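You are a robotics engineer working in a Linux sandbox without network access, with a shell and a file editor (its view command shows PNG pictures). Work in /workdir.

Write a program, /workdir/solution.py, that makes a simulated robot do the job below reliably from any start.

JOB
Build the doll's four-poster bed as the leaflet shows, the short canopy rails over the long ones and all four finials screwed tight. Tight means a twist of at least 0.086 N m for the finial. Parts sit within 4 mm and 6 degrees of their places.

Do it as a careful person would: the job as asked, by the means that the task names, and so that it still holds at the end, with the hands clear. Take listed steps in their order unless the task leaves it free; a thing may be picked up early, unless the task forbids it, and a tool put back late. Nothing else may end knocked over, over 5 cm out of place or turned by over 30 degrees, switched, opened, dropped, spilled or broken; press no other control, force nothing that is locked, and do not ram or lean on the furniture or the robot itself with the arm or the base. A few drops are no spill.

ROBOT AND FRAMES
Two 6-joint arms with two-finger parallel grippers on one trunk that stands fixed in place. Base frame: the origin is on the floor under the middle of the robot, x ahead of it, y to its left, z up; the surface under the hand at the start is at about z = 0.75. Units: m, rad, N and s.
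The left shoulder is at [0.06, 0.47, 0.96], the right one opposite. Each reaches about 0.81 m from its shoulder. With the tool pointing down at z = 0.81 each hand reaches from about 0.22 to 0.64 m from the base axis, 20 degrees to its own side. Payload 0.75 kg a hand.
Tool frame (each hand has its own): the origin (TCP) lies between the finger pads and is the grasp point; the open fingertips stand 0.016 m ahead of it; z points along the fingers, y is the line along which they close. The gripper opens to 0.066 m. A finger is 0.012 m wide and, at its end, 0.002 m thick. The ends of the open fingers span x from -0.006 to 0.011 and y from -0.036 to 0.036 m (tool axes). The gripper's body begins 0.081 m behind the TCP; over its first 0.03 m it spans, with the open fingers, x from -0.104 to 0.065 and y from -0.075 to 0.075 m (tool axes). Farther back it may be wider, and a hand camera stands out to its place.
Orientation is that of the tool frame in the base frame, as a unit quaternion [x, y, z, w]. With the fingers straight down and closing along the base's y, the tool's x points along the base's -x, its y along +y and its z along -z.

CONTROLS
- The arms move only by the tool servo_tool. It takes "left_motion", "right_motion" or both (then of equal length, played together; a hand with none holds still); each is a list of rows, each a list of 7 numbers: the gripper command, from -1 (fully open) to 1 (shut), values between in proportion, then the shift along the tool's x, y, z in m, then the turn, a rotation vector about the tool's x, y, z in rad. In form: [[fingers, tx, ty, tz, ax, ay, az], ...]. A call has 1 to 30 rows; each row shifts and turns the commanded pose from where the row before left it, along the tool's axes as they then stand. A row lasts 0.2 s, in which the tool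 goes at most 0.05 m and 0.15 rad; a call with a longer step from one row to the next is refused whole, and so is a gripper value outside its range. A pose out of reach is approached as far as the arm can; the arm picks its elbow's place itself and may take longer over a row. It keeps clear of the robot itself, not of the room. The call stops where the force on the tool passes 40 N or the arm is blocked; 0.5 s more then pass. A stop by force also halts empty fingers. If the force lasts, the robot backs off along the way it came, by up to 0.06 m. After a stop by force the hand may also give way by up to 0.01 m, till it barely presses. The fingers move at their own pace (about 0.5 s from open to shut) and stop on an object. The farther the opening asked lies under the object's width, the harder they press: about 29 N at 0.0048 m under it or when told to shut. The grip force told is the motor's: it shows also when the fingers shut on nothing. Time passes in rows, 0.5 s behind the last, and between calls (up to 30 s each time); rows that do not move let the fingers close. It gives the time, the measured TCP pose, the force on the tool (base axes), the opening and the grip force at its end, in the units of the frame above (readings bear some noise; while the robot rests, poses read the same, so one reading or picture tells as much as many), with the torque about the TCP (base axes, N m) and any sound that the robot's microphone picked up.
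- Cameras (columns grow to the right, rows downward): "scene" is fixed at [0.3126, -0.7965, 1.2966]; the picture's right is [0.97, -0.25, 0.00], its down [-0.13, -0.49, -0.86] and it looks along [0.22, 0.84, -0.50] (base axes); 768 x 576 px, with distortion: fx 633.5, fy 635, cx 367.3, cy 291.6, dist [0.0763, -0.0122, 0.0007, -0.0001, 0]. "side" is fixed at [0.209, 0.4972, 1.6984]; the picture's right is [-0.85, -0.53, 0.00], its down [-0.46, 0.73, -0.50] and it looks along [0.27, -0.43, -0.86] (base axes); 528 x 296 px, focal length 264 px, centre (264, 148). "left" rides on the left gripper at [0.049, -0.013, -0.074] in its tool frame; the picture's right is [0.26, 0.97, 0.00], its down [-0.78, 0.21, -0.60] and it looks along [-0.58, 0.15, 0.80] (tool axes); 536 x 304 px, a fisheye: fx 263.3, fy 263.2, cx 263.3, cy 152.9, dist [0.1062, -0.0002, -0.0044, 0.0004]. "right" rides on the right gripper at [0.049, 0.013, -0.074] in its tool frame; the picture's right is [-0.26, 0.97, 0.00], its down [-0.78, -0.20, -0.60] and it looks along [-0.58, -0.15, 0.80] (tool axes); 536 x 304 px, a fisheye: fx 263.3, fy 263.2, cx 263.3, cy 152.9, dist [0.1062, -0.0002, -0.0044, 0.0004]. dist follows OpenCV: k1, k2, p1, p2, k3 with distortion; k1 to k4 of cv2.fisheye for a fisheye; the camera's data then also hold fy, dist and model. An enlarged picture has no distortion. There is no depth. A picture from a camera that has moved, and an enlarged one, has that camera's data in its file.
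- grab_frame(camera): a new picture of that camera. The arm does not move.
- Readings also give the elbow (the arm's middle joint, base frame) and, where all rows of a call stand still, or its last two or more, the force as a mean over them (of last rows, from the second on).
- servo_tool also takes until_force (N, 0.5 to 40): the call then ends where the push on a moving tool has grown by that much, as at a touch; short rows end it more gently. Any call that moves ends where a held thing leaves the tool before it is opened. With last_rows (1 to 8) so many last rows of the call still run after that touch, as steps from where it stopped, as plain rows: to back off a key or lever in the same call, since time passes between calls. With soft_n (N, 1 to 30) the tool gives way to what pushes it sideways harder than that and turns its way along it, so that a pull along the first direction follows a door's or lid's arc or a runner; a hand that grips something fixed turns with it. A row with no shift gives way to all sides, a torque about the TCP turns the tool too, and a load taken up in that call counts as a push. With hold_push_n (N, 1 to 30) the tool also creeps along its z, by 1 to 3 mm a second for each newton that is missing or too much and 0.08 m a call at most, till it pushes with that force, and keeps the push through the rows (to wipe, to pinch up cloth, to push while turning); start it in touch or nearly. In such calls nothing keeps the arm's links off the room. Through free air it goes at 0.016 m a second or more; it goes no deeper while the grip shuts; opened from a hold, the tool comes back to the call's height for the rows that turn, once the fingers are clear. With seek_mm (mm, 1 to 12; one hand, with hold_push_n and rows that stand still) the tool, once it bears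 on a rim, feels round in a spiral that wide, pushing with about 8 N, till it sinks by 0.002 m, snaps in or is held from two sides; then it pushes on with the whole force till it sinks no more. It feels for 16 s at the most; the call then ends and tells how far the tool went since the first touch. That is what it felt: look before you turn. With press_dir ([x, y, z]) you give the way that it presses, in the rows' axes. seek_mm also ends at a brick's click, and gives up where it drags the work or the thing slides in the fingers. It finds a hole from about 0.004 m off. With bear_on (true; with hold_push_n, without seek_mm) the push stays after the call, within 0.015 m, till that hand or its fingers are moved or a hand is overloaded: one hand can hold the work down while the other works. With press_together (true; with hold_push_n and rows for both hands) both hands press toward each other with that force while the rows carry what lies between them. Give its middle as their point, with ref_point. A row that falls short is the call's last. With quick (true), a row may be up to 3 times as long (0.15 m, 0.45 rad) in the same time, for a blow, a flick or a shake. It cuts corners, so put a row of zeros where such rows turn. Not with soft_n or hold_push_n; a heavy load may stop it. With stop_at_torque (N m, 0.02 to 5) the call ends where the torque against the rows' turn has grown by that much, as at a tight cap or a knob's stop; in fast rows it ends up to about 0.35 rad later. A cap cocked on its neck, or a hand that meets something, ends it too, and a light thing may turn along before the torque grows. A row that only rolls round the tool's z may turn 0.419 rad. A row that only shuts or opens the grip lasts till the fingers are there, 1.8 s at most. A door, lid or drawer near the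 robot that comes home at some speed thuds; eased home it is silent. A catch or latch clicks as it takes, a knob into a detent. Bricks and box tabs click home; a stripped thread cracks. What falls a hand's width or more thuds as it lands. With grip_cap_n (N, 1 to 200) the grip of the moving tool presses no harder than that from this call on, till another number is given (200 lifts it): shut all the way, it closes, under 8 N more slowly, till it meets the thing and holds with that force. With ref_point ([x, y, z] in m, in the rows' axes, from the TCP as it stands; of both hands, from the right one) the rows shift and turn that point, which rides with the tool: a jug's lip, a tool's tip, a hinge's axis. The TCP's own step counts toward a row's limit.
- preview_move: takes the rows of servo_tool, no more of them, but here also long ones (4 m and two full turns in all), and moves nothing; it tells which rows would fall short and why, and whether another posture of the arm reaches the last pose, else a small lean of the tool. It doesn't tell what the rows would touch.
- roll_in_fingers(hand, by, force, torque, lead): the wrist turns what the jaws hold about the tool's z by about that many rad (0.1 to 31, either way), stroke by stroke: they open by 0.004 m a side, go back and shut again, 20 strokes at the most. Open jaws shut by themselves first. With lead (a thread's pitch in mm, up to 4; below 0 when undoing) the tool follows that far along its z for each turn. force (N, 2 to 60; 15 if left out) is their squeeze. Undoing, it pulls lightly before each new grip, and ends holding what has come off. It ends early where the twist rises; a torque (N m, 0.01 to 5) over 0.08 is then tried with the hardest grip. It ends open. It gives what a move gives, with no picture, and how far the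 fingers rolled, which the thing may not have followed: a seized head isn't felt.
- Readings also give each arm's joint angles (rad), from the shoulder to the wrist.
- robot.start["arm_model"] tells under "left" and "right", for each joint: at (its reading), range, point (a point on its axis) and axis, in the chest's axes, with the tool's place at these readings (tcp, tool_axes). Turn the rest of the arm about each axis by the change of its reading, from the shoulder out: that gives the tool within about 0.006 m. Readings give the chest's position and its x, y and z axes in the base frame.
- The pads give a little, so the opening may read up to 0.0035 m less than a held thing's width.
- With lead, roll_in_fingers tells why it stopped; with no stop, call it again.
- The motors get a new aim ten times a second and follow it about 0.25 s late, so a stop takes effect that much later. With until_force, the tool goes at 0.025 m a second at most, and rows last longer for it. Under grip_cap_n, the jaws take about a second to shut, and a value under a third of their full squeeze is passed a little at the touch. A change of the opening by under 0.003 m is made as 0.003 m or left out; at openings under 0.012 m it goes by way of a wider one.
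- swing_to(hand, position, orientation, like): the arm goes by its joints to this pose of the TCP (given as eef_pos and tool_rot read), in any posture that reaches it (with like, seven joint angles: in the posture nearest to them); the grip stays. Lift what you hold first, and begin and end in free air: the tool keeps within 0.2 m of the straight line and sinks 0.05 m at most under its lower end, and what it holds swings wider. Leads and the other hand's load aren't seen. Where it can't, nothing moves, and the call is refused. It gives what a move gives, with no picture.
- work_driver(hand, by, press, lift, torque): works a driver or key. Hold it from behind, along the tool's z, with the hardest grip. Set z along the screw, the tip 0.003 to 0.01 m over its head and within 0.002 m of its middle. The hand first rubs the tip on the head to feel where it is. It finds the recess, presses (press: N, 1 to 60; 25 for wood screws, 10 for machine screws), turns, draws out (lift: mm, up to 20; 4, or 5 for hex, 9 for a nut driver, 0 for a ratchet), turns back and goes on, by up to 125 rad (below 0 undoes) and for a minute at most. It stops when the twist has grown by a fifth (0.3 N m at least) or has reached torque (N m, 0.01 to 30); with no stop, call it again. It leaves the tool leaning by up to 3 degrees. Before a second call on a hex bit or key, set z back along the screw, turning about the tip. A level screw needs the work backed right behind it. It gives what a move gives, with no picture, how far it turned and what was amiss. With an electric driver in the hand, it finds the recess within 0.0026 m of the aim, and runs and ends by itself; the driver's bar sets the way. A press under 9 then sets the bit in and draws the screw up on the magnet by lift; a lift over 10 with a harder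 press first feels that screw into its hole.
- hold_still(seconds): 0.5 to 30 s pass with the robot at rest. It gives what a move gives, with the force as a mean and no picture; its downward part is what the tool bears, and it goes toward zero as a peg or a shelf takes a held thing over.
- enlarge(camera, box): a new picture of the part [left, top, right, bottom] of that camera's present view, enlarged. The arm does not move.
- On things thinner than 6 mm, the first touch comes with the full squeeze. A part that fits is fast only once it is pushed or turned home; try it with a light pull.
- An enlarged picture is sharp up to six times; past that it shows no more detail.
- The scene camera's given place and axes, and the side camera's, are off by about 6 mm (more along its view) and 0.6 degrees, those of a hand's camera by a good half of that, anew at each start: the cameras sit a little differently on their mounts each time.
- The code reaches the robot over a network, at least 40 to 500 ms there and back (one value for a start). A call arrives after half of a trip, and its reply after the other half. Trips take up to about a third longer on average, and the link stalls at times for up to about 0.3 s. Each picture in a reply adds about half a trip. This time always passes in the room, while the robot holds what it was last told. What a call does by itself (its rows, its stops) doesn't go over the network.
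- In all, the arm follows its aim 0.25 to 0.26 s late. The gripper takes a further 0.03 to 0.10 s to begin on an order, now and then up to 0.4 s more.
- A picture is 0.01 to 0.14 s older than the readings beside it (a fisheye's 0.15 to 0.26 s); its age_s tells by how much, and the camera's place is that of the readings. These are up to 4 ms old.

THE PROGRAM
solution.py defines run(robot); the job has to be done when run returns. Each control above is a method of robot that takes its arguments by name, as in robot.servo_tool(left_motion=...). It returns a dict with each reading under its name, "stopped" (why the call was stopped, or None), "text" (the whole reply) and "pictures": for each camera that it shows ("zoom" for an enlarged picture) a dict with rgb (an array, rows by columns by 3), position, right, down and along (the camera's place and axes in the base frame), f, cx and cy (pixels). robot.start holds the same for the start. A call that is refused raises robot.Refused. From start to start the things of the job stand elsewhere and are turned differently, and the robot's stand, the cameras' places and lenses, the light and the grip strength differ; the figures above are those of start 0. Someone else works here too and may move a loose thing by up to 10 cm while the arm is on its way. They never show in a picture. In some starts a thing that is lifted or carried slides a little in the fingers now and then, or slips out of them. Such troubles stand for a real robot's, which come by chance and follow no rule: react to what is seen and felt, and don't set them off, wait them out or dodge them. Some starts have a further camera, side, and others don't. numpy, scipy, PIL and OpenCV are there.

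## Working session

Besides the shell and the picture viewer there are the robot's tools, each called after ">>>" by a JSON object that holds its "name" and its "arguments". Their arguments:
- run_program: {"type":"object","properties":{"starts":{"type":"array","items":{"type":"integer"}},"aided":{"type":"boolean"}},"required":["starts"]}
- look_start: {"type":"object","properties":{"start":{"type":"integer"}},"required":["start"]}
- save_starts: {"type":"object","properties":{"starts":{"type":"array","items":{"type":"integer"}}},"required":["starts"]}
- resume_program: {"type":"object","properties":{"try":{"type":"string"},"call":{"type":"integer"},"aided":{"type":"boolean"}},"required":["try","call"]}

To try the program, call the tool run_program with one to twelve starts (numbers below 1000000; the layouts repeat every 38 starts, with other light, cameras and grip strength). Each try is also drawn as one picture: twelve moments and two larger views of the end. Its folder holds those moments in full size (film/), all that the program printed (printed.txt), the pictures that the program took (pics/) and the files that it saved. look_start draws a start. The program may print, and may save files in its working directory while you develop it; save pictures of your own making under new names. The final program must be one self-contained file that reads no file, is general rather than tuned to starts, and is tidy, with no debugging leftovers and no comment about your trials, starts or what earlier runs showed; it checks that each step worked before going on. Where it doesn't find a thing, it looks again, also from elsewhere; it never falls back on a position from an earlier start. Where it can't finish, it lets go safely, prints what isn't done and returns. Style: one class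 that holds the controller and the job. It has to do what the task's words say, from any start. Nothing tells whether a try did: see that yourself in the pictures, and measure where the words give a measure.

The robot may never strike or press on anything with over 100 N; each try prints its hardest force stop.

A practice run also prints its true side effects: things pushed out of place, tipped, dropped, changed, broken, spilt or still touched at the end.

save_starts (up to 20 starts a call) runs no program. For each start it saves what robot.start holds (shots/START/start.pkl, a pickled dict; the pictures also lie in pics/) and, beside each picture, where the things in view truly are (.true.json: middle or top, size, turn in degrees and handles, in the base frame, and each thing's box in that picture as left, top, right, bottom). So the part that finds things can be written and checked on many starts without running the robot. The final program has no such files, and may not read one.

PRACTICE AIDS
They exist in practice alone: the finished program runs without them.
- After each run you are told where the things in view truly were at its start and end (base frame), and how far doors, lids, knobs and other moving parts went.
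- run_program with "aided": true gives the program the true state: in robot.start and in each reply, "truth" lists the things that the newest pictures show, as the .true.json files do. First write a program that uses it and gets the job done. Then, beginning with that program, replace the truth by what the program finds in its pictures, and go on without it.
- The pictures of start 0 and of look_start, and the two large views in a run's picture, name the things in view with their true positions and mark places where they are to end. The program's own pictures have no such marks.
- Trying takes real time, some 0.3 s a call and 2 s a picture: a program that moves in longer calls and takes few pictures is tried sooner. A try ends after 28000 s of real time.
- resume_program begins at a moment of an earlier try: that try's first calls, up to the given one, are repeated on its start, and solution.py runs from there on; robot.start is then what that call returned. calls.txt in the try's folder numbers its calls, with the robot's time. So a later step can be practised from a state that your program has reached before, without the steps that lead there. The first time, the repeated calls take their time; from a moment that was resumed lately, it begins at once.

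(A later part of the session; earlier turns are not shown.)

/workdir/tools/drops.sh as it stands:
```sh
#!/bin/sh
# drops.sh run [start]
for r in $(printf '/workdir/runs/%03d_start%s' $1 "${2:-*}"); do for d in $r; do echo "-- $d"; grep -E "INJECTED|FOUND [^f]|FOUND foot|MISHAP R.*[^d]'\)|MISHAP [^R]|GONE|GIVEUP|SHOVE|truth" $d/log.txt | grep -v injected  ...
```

>>> {"name": "run_program", "arguments": {"starts": [76,77,78,79,80,81], "aided": true}}

```text
start 76: the program ran to its end; ended at 1862 s after 903 calls; force stops 0; side effects: none; picture: runs/030_start76/film.png
truly, at the start (base frame, m): doll bed frame middle [0.512, 0.051, 0.78], turned -94.0 degrees; bed slat middle [0.326, 0.361, 0.771], turned -94.0 degrees; bed slat middle [0.384, 0.357, 0.771], turned -94.0 degrees; bed slat middle [0.442, 0.353, 0.771], turned -94.0 degrees; bed slat middle [0.5, 0.349, 0.771], turned -94.0 degrees; doll bed headboard middle [0.45, -0.21, 0.811], turned -90.0 degrees; doll bed footboard middle [0.45, -0.3, 0.793], turned -90.0 degrees; bedpost middle [0.585, -0.171, 0.853], turned -90.0 degrees; bedpost middle [0.585, -0.227, 0.853], turned -90.0 degrees; bedpost middle [0.585, -0.283, 0.853], turned -90.0 degrees; bedpost middle [0.585, -0.339, 0.853], turned -90.0 degrees; long canopy rail middle [0.305, 0.044, 0.77], turned -94.0 degrees; short canopy rail middle [0.556, 0.345, 0.77], turned -94.0 degrees; long canopy rail middle [0.356, 0.04, 0.77], turned -94.0 degrees; short canopy rail middle [0.61, 0.341, 0.77], turned -94.0 degrees; finial middle [0.335, -0.171, 0.771], turned -90.0 degrees
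truly, at the end (base frame, m): doll bed frame middle [0.514, 0.051, 0.78], turned -93.0 degrees; bed slat middle [0.513, 0.022, 0.805], turned 177.0 degrees; bed slat middle [0.51, -0.035, 0.805], turned 177.0 degrees; bed slat middle [0.519, 0.138, 0.805], turned -3.0 degrees; bed slat middle [0.515, 0.08, 0.805], turned -3.0 degrees; doll bed headboard middle [0.521, 0.186, 0.845], turned 87.0 degrees; doll bed footboard middle [0.507, -0.083, 0.827], turned -93.0 degrees; bedpost middle [0.587, -0.087, 0.887], turned -93.0 degrees; bedpost middle [0.601, 0.182, 0.887], turned -3.0 degrees; bedpost middle [0.427, -0.079, 0.887], turned 177.0 degrees; bedpost middle [0.441, 0.19, 0.887], turned -93.0 degrees; long canopy rail middle [0.225, -0.022, 0.05], turned -122.0 degrees; short canopy rail middle [0.556, 0.345, 0.77], turned -94.0 degrees; long canopy rail middle [0.594, 0.048, 0.962], turned 87.0 degrees; short canopy rail middle [0.61, 0.341, 0.77], turned -94.0 degrees; finial middle [0.318, -0.169, 0.771], turned -87.0 degrees

start 77: the program ran to its end; ended at 1975 s after 1069 calls; force stops 0; side effects: none; picture: runs/030_start77/film.png
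truly, at the start (base frame, m): doll bed frame middle [0.523, -0.042, 0.78], turned -94.0 degrees; bed slat middle [0.328, 0.24, 0.771], turned -88.0 degrees; bed slat middle [0.386, 0.242, 0.771], turned -88.0 degrees; bed slat middle [0.444, 0.245, 0.771], turned -88.0 degrees; bed slat middle [0.502, 0.247, 0.771], turned -88.0 degrees; doll bed headboard middle [0.45, -0.31, 0.811], turned -90.0 degrees; doll bed footboard middle [0.45, -0.4, 0.793], turned -90.0 degrees; bedpost middle [0.585, -0.271, 0.853], turned -90.0 degrees; bedpost middle [0.585, -0.327, 0.853], turned -90.0 degrees; bedpost middle [0.585, -0.383, 0.853], turned -90.0 degrees; bedpost middle [0.585, -0.439, 0.853], turned -90.0 degrees; long canopy rail middle [0.306, -0.05, 0.77], turned -90.0 degrees; short canopy rail middle [0.557, 0.249, 0.77], turned -88.0 degrees; long canopy rail middle [0.358, -0.05, 0.77], turned -90.0 degrees; short canopy rail middle [0.611, 0.252, 0.77], turned -88.0 degrees; finial middle [0.407, -0.194, 0.76], turned -104.0 degrees
truly, at the end (base frame, m): doll bed frame middle [0.527, -0.043, 0.78], turned -94.0 degrees; bed slat middle [0.533, 0.043, 0.805], turned 176.0 degrees; bed slat middle [0.53, -0.015, 0.805], turned 176.0 degrees; bed slat middle [0.521, -0.13, 0.805], turned -4.0 degrees; bed slat middle [0.526, -0.072, 0.805], turned -4.0 degrees; doll bed headboard middle [0.536, 0.091, 0.845], turned -94.0 degrees; doll bed footboard middle [0.519, -0.178, 0.827], turned -94.0 degrees; bedpost middle [0.598, -0.183, 0.887], turned -93.0 degrees; bedpost middle [0.456, 0.096, 0.888], turned -93.0 degrees; bedpost middle [0.439, -0.172, 0.888], turned 86.0 degrees; bedpost middle [0.616, 0.086, 0.887], turned -4.0 degrees; long canopy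 rail middle [0.607, -0.048, 0.962], turned -94.0 degrees; short canopy rail middle [0.519, -0.177, 0.97], turned 176.0 degrees; long canopy rail middle [0.448, -0.038, 0.962], turned 87.0 degrees; short canopy rail middle [0.536, 0.092, 0.97], turned -4.0 degrees; finial middle [0.439, -0.172, 0.993], turned 176.0 degrees

start 78: the program ran to its end; ended at 1941 s after 1002 calls; force stops 2, the hardest at 54 N; side effects: none; picture: runs/030_start78/film.png
truly, at the start (base frame, m): doll bed frame middle [0.519, -0.051, 0.78], turned -85.0 degrees; bed slat middle [0.321, 0.245, 0.771], turned -90.0 degrees; bed slat middle [0.379, 0.245, 0.771], turned -90.0 degrees; bed slat middle [0.437, 0.245, 0.771], turned -90.0 degrees; bed slat middle [0.495, 0.245, 0.771], turned -90.0 degrees; doll bed headboard middle [0.45, -0.31, 0.811], turned -90.0 degrees; doll bed footboard middle [0.45, -0.4, 0.793], turned -90.0 degrees; bedpost middle [0.585, -0.271, 0.853], turned -90.0 degrees; bedpost middle [0.585, -0.327, 0.853], turned -90.0 degrees; bedpost middle [0.585, -0.383, 0.853], turned -90.0 degrees; bedpost middle [0.585, -0.439, 0.853], turned -90.0 degrees; long canopy rail middle [0.32, -0.047, 0.77], turned -92.0 degrees; short canopy rail middle [0.551, 0.245, 0.77], turned -90.0 degrees; long canopy rail middle [0.372, -0.05, 0.77], turned -92.0 degrees; short canopy rail middle [0.605, 0.245, 0.77], turned -90.0 degrees; finial middle [0.291, -0.241, 0.76], turned -108.0 degrees
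truly, at the end (base frame, m): doll bed frame middle [0.521, -0.052, 0.78], turned -85.0 degrees; bed slat middle [0.514, 0.034, 0.805], turned -175.0 degrees; bed slat middle [0.519, -0.024, 0.805], turned -175.0 degrees; bed slat middle [0.524, -0.081, 0.805], turned 5.0 degrees; bed slat middle [0.529, -0.139, 0.805], turned 5.0 degrees; doll bed headboard middle [0.51, 0.082, 0.845], turned -85.0 degrees; doll bed footboard middle [0.533, -0.187, 0.827], turned -85.0 degrees; bedpost middle [0.613, -0.18, 0.888], turned -87.0 degrees; bedpost middle [0.453, -0.194, 0.887], turned 5.0 degrees; bedpost middle [0.43, 0.075, 0.888], turned -175.0 degrees; bedpost middle [0.589, 0.089, 0.888], turned -86.0 degrees; long canopy rail middle [0.441, -0.059, 0.962], turned 95.0 degrees; short canopy rail middle [0.532, -0.187, 0.97], turned -175.0 degrees; long canopy rail middle [0.601, -0.046, 0.962], turned -85.0 degrees; short canopy rail middle [0.509, 0.082, 0.97], turned 4.0 degrees; finial middle [0.453, -0.194, 0.993], turned -169.0 degrees

start 79: the program ran to its end; ended at 1941 s after 979 calls; force stops 0; side effects: none; picture: runs/030_start79/film.png
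truly, at the start (base frame, m): doll bed frame middle [0.514, -0.069, 0.78], turned -88.0 degrees; bed slat middle [0.319, 0.235, 0.771], turned -87.0 degrees; bed slat middle [0.376, 0.238, 0.771], turned -87.0 degrees; bed slat middle [0.434, 0.242, 0.771], turned -87.0 degrees; bed slat middle [0.492, 0.245, 0.771], turned -87.0 degrees; doll bed headboard middle [0.45, -0.31, 0.811], turned -90.0 degrees; doll bed footboard middle [0.45, -0.4, 0.793], turned -90.0 degrees; bedpost middle [0.585, -0.271, 0.853], turned -90.0 degrees; bedpost middle [0.585, -0.327, 0.853], turned -90.0 degrees; bedpost middle [0.585, -0.383, 0.853], turned -90.0 degrees; bedpost middle [0.585, -0.439, 0.853], turned -90.0 degrees; long canopy rail middle [0.31, -0.054, 0.77], turned -95.0 degrees; short canopy rail middle [0.548, 0.249, 0.77], turned -87.0 degrees; long canopy rail middle [0.361, -0.059, 0.77], turned -95.0 degrees; short canopy rail middle [0.602, 0.252, 0.77], turned -87.0 degrees; finial middle [0.307, -0.25, 0.768], turned 55.0 degrees
truly, at the end (base frame, m): doll bed frame middle [0.514, -0.063, 0.78], turned -91.0 degrees; bed slat middle [0.514, -0.092, 0.805], turned 179.0 degrees; bed slat middle [0.512, -0.15, 0.805], turned -2.0 degrees; bed slat middle [0.517, 0.023, 0.805], turned 179.0 degrees; bed slat middle [0.516, -0.035, 0.805], turned -1.0 degrees; doll bed headboard middle [0.518, 0.072, 0.845], turned 89.0 degrees; doll bed footboard middle [0.477, -0.233, 0.761], turned 90.0 degrees; bedpost middle [0.438, 0.074, 0.887], turned -1.0 degrees; bedpost middle [0.431, -0.196, 0.887], turned 179.0 degrees; bedpost middle [0.591, -0.2, 0.887], turned -92.0 degrees; bedpost middle [0.598, 0.07, 0.887], turned -90.0 degrees; long canopy rail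 middle [0.392, -0.032, 0.754], turned -95.0 degrees; short canopy rail middle [0.548, 0.249, 0.77], turned -87.0 degrees; long canopy rail middle [0.422, -0.087, 0.759], turned -95.0 degrees; short canopy rail middle [0.602, 0.252, 0.77], turned -87.0 degrees; finial middle [0.307, -0.25, 0.768], turned 55.0 degrees

start 80: the program ran to its end; ended at 1880 s after 1037 calls; force stops 0; side effects: none; picture: runs/030_start80/film.png
truly, at the start (base frame, m): doll bed frame middle [0.528, 0.052, 0.78], turned 92.0 degrees; bed slat middle [0.319, 0.356, 0.771], turned -94.0 degrees; bed slat middle [0.376, 0.351, 0.771], turned -94.0 degrees; bed slat middle [0.434, 0.347, 0.771], turned -94.0 degrees; bed slat middle [0.492, 0.342, 0.771], turned -94.0 degrees; doll bed headboard middle [0.45, -0.21, 0.811], turned -90.0 degrees; doll bed footboard middle [0.45, -0.3, 0.793], turned -90.0 degrees; bedpost middle [0.585, -0.171, 0.853], turned -90.0 degrees; bedpost middle [0.585, -0.227, 0.853], turned -90.0 degrees; bedpost middle [0.585, -0.283, 0.853], turned -90.0 degrees; bedpost middle [0.585, -0.339, 0.853], turned -90.0 degrees; long canopy rail middle [0.31, 0.044, 0.77], turned -94.0 degrees; short canopy rail middle [0.548, 0.338, 0.77], turned -94.0 degrees; long canopy rail middle [0.362, 0.04, 0.77], turned -94.0 degrees; short canopy rail middle [0.602, 0.334, 0.77], turned -94.0 degrees; finial middle [0.335, -0.171, 0.771], turned -90.0 degrees
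truly, at the end (base frame, m): doll bed frame middle [0.529, 0.054, 0.78], turned 93.0 degrees; bed slat middle [0.531, 0.025, 0.805], turned -177.0 degrees; bed slat middle [0.525, 0.14, 0.805], turned 2.0 degrees; bed slat middle [0.528, 0.082, 0.805], turned 3.0 degrees; bed slat middle [0.534, -0.033, 0.805], turned 3.0 degrees; doll bed headboard middle [0.523, 0.188, 0.845], turned 92.0 degrees; doll bed footboard middle [0.536, -0.081, 0.827], turned -87.0 degrees; bedpost middle [0.456, -0.084, 0.888], turned -177.0 degrees; bedpost middle [0.603, 0.192, 0.887], turned -178.0 degrees; bedpost middle [0.616, -0.077, 0.887], turned -88.0 degrees; bedpost middle [0.443, 0.185, 0.887], turned -87.0 degrees; long canopy rail middle [0.61, 0.057, 0.962], turned -87.0 degrees; short canopy rail middle [0.536, -0.081, 0.97], turned 3.0 degrees; long canopy rail middle [0.45, 0.051, 0.962], turned 92.0 degrees; short canopy rail middle [0.523, 0.189, 0.97], turned 3.0 degrees; finial middle [0.603, 0.192, 0.993], turned -74.0 degrees

start 81: the program ran to its end; ended at 1249 s after 667 calls; force stops 0; side effects: none; picture: runs/030_start81/film.png
truly, at the start (base frame, m): doll bed frame middle [0.516, 0.106, 0.78], turned -84.0 degrees; bed slat middle [0.326, 0.406, 0.771], turned -93.0 degrees; bed slat middle [0.383, 0.403, 0.771], turned -93.0 degrees; bed slat middle [0.441, 0.4, 0.771], turned -93.0 degrees; bed slat middle [0.499, 0.396, 0.771], turned -93.0 degrees; doll bed headboard middle [0.45, -0.16, 0.811], turned -90.0 degrees; doll bed footboard middle [0.45, -0.25, 0.793], turned -90.0 degrees; bedpost middle [0.585, -0.121, 0.853], turned -90.0 degrees; bedpost middle [0.585, -0.177, 0.853], turned -90.0 degrees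; bedpost middle [0.585, -0.233, 0.853], turned -90.0 degrees; bedpost middle [0.585, -0.289, 0.853], turned -90.0 degrees; long canopy rail middle [0.314, 0.094, 0.77], turned -89.0 degrees; short canopy rail middle [0.555, 0.393, 0.77], turned -93.0 degrees; long canopy rail middle [0.366, 0.094, 0.77], turned -89.0 degrees; short canopy rail middle [0.609, 0.39, 0.77], turned -93.0 degrees; finial middle [0.335, -0.121, 0.771], turned -90.0 degrees
truly, at the end (base frame, m): doll bed frame middle [0.519, 0.105, 0.78], turned -84.0 degrees; bed slat middle [0.522, 0.076, 0.805], turned -173.0 degrees; bed slat middle [0.509, 0.191, 0.805], turned 6.0 degrees; bed slat middle [0.516, 0.133, 0.805], turned 6.0 degrees; bed slat middle [0.529, 0.018, 0.805], turned 6.0 degrees; doll bed headboard middle [0.504, 0.239, 0.845], turned 96.0 degrees; doll bed footboard middle [0.534, -0.029, 0.827], turned -84.0 degrees; bedpost middle [0.583, 0.248, 0.887], turned -173.0 degrees; bedpost middle [0.613, -0.021, 0.887], turned 5.0 degrees; bedpost middle [0.629, -0.106, 0.76], turned -38.0 degrees; bedpost middle [0.424, 0.23, 0.887], turned 99.0 degrees; long canopy rail middle [0.314, 0.094, 0.77], turned -89.0 degrees; short canopy rail middle [0.555, 0.393, 0.77], turned -93.0 degrees; long canopy rail middle [0.366, 0.094, 0.77], turned -89.0 degrees; short canopy rail middle [0.609, 0.39, 0.77], turned -93.0 degrees; finial middle [0.335, -0.121, 0.771], turned -90.0 degrees
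```

```bash
cd /workdir && tools/drops.sh 30 | grep -v " truth " | awk '{k=$0; sub(/^#[0-9]+ /,"",k); if (k!=p) print; p=k}' | cut -c1-130
```

```text
-- /workdir/runs/030_start76
#222 INJECTED drop of headboard 20 [442.8 -189.1 858.3]
#251 FOUND headboard 20 [442.7 -216. 811.4] up [-0.2 -0.2 100. ]
#450 INJECTED drop of post 24 [553.5 -268.9 893.9]
#478 FOUND post 24 [636.2 -338.8 774.5] up [-97.7 -1.1 -21.5]
#516 INJECTED drop of long rail 12 [345.2 41.9 949.3]
#592 GONE long rail 12
#601 INJECTED drop of long rail 13 [388.9 -5.6 903.9]
#629 FOUND long rail 13 [389.6 0.8 759. ] up [2.4 4.5 99.9]
#680 MISHAP ('no long rail is to be seen') install/install
#757 GONE long rail 12
#757 MISHAP ('no long rail is to be seen') install/install
#833 GONE long rail 12
#833 MISHAP ('no long rail is to be seen') install/install
#903 GONE long rail 12
#903 MISHAP ('no long rail is to be seen') install/install
#903 GIVEUP 11
-- /workdir/runs/030_start77
#155 INJECTED drop of slat 17 [446.1 222.1 814. ]
#189 FOUND slat 17 [442.7 218.2 781.8] up [0.7 2.9 100. ]
#298 INJECTED drop of headboard 20 [446.2 -259.1 871.5]
#331 FOUND headboard 20 [429.1 -258.7 774.5] up [-99.9 0.7 -4.4]
#374 FOUND headboard 20 [438.6 -270.3 770.3] up [-94.8 0.5 -31.8]
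#481 INJECTED drop of post 24 [470.3 -309.2 919.5]
#510 FOUND post 24 [564.7 -378.3 785.6] up [-97. -24.1 1.6]
#635 INJECTED drop of long rail 13 [377.6 -138.4 812.8]
#667 FOUND long rail 13 [377.4 -100.4 753.8] up [-0.1 17.1 98.5]
#909 INJECTED drop of finial 28 [397.1 -414.1 805.4]
#940 INJECTED drop of finial 26 [352. -225.4 860.8]
#995 INJECTED drop of finial 29 [371.2 -230.7 857.9]
-- /workdir/runs/030_start78
#244 INJECTED drop of headboard 20 [439.7 -284.9 869.4]
#274 FOUND headboard 20 [464. -261. 794.4] up [-93.2 10.4 34.9]
#312 INJECTED drop of footboard 21 [469.2 -318. 866.8]
#340 FOUND footboard 21 [472.2 -350.8 806.9] up [-0.2 -0.5 100. ]
#493 INJECTED drop of long rail 13 [410.2 -36. 1038.9]
#579 GONE long rail 13
#632 MISHAP ('no long rail is to be seen') install/install
#664 FOUND long rail 13 [427.1 -25.8 759.3] up [0.3 -99.9 3.2]
#750 INJECTED drop of short rail 18 [528.6 204.8 990.6]
#771 FOUND short rail 18 [560.1 199.1 770.5] up [-0.6 -2.1 100. ]
#855 INJECTED drop of finial 29 [425.2 -345.6 865. ]
#906 MISHAP ('the right arm fell short: stopped in row 1 (right hand): the force on the tool passed its limit at 40 N (the reading
#926 MISHAP ('the right arm fell short: stopped in row 1 (right hand): the force on the tool passed its limit at 54 N (the reading
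-- /workdir/runs/030_start79
#129 INJECTED drop of slat 14 [414.7 265.8 827.6]
#160 FOUND slat 14 [408.7 262.8 770.7] up [-0.4 1.3 100. ]
#170 INJECTED drop of slat 17 [509.1 77.9 854. ]
#200 FOUND slat 17 [526.5 158.4 766.3] up [-13.3 -0.6 99.1]
#240 INJECTED drop of slat 15 [426.4 172. 824.5]
#274 FOUND slat 15 [447.8 169.6 768.4] up [-15.9 -1.6 98.7]
#390 INJECTED drop of headboard 20 [457.5 -255.4 867.9]
#418 FOUND headboard 20 [456.7 -249.8 799.7] up [-89.8 -0. 44.1]
#519 INJECTED drop of footboard 21 [475.2 -283.7 867.3]
#548 FOUND footboard 21 [466.7 -284.1 774.9] up [-100. 1.8 -2.5]
#552 SHOVE True
#552 MISHAP ('no grip brings the footboard to its place') install/install/fetch
#580 FOUND footboard 21 [447.3 -233.9 764.9] up [-94.4 6. -32.5]
#618 SHOVE True
#618 MISHAP ('no grip brings the footboard to its place') install/install/fetch
#618 GIVEUP 5
#739 INJECTED drop of post 23 [534.7 -280.5 910.2]
#766 FOUND post 23 [706.5 -357.8 759.6] up [-100. 1.1 -0.8]
#771 SHOVE True
#771 MISHAP ('no grip brings the post to its place') install/install/fetch
#795 FOUND post 23 [678.8 -387.1 759.8] up [-100. 1. -0.8]
#827 INJECTED drop of long rail 12 [385.9 -72.3 979.5]
#855 FOUND long rail 12 [408.4 -72. 759.6] up [0.6 100. 1.4]
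#863 INJECTED drop of long rail 13 [414.9 -70.1 1022.9]
#893 FOUND long rail 13 [396.9 -67.4 755. ] up [0.7 -1. 100. ]
#897 SHOVE True
#897 MISHAP ('no grip brings the long rail to its place') install/install/fetch
#973 GONE long rail 12
#979 SHOVE True
#979 MISHAP ('no grip brings the long rail to its place') install/install/fetch
#979 GIVEUP 10
-- /workdir/runs/030_start80
#134 INJECTED drop of slat 16 [483.9 276.3 852.5]
#165 FOUND slat 16 [432.8 293. 772.4] up [8.5 -0.3 99.6]
#346 INJECTED drop of headboard 20 [444.9 -208.8 850.4]
#375 FOUND headboard 20 [445.7 -209.6 811.6] up [0.1 0.5 100. ]
#589 INJECTED drop of post 22 [606.7 -135.8 919.6]
#622 FOUND post 22 [396.4 -205.8 782.6] up [-71.1 -68.7 14.8]
#728 INJECTED drop of long rail 13 [397.3 69.2 969.9]
#752 FOUND long rail 13 [398.5 67.7 754.4] up [-0.3 5.1 99.9]
#834 INJECTED drop of short rail 18 [535.6 328.3 946.3]
#855 FOUND short rail 18 [527.1 351.7 761.6] up [0.6 3. 100. ]
#995 INJECTED drop of finial 27 [359.9 -232.7 822. ]
-- /workdir/runs/030_start81
#118 INJECTED drop of slat 16 [517.3 273.5 844.9]
#146 FOUND slat 16 [475.5 332.1 769.6] up [14.1 -3.3 98.9]
#340 INJECTED drop of footboard 21 [523.6 -74. 866.4]
#371 FOUND footboard 21 [508.7 -107.5 791.9] up [0.1 -1. 100. ]
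#413 INJECTED drop of post 22 [557.5 -158. 899.8]
#445 FOUND post 22 [587. -161.8 849.7] up [-27. 21.9 93.7]
#454 INJECTED drop of post 24 [580. -233.7 896.4]
#491 FOUND post 24 [659.2 -136.5 762. ] up [-84.6 -53.1 -4. ]
#594 SHOVE False
#594 MISHAP ('no grip brings the post to its place') install/install/fetch
#615 SHOVE False
#615 MISHAP ('no grip brings the post to its place') install/install/fetch
#637 SHOVE False
#637 MISHAP ('no grip brings the post to its place') install/install/fetch
#667 SHOVE True
#667 MISHAP ('no grip brings the post to its place') install/install/fetch
#667 GIVEUP 9
```

```bash
cd /workdir && ls && du -sh runs tmp shots && df -h . | tail -1 && wc -l src/*.py && ls runs | tail -20
```

```text
__pycache__
dev
keep
pics
runs
shots
solution.py
src
start0
tmp
tools
3.0G	runs
6.2M	tmp
81M	shots
/dev/vda        252G  4.5G   77G   6% /
   257 src/10_geom.py
   113 src/15_arm.py
   155 src/20_models.py
   144 src/25_pictures.py
   147 src/30_belief.py
   240 src/40_seeing.py
   191 src/50_moving.py
   177 src/60_survey.py
   159 src/70_planning.py
   140 src/75_handling.py
   111 src/76_fitting.py
    66 src/77_screwing.py
   120 src/80_job.py
     4 src/90_run.py
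  2024 total
027_start44
027_start45
028_start46
028_start47
028_start48
028_start49
028_start50
028_start51
029_start52
029_start53
029_start54
029_start55
029_start56
029_start57
030_start76
030_start77
030_start78
030_start79
030_start80
030_start81
```

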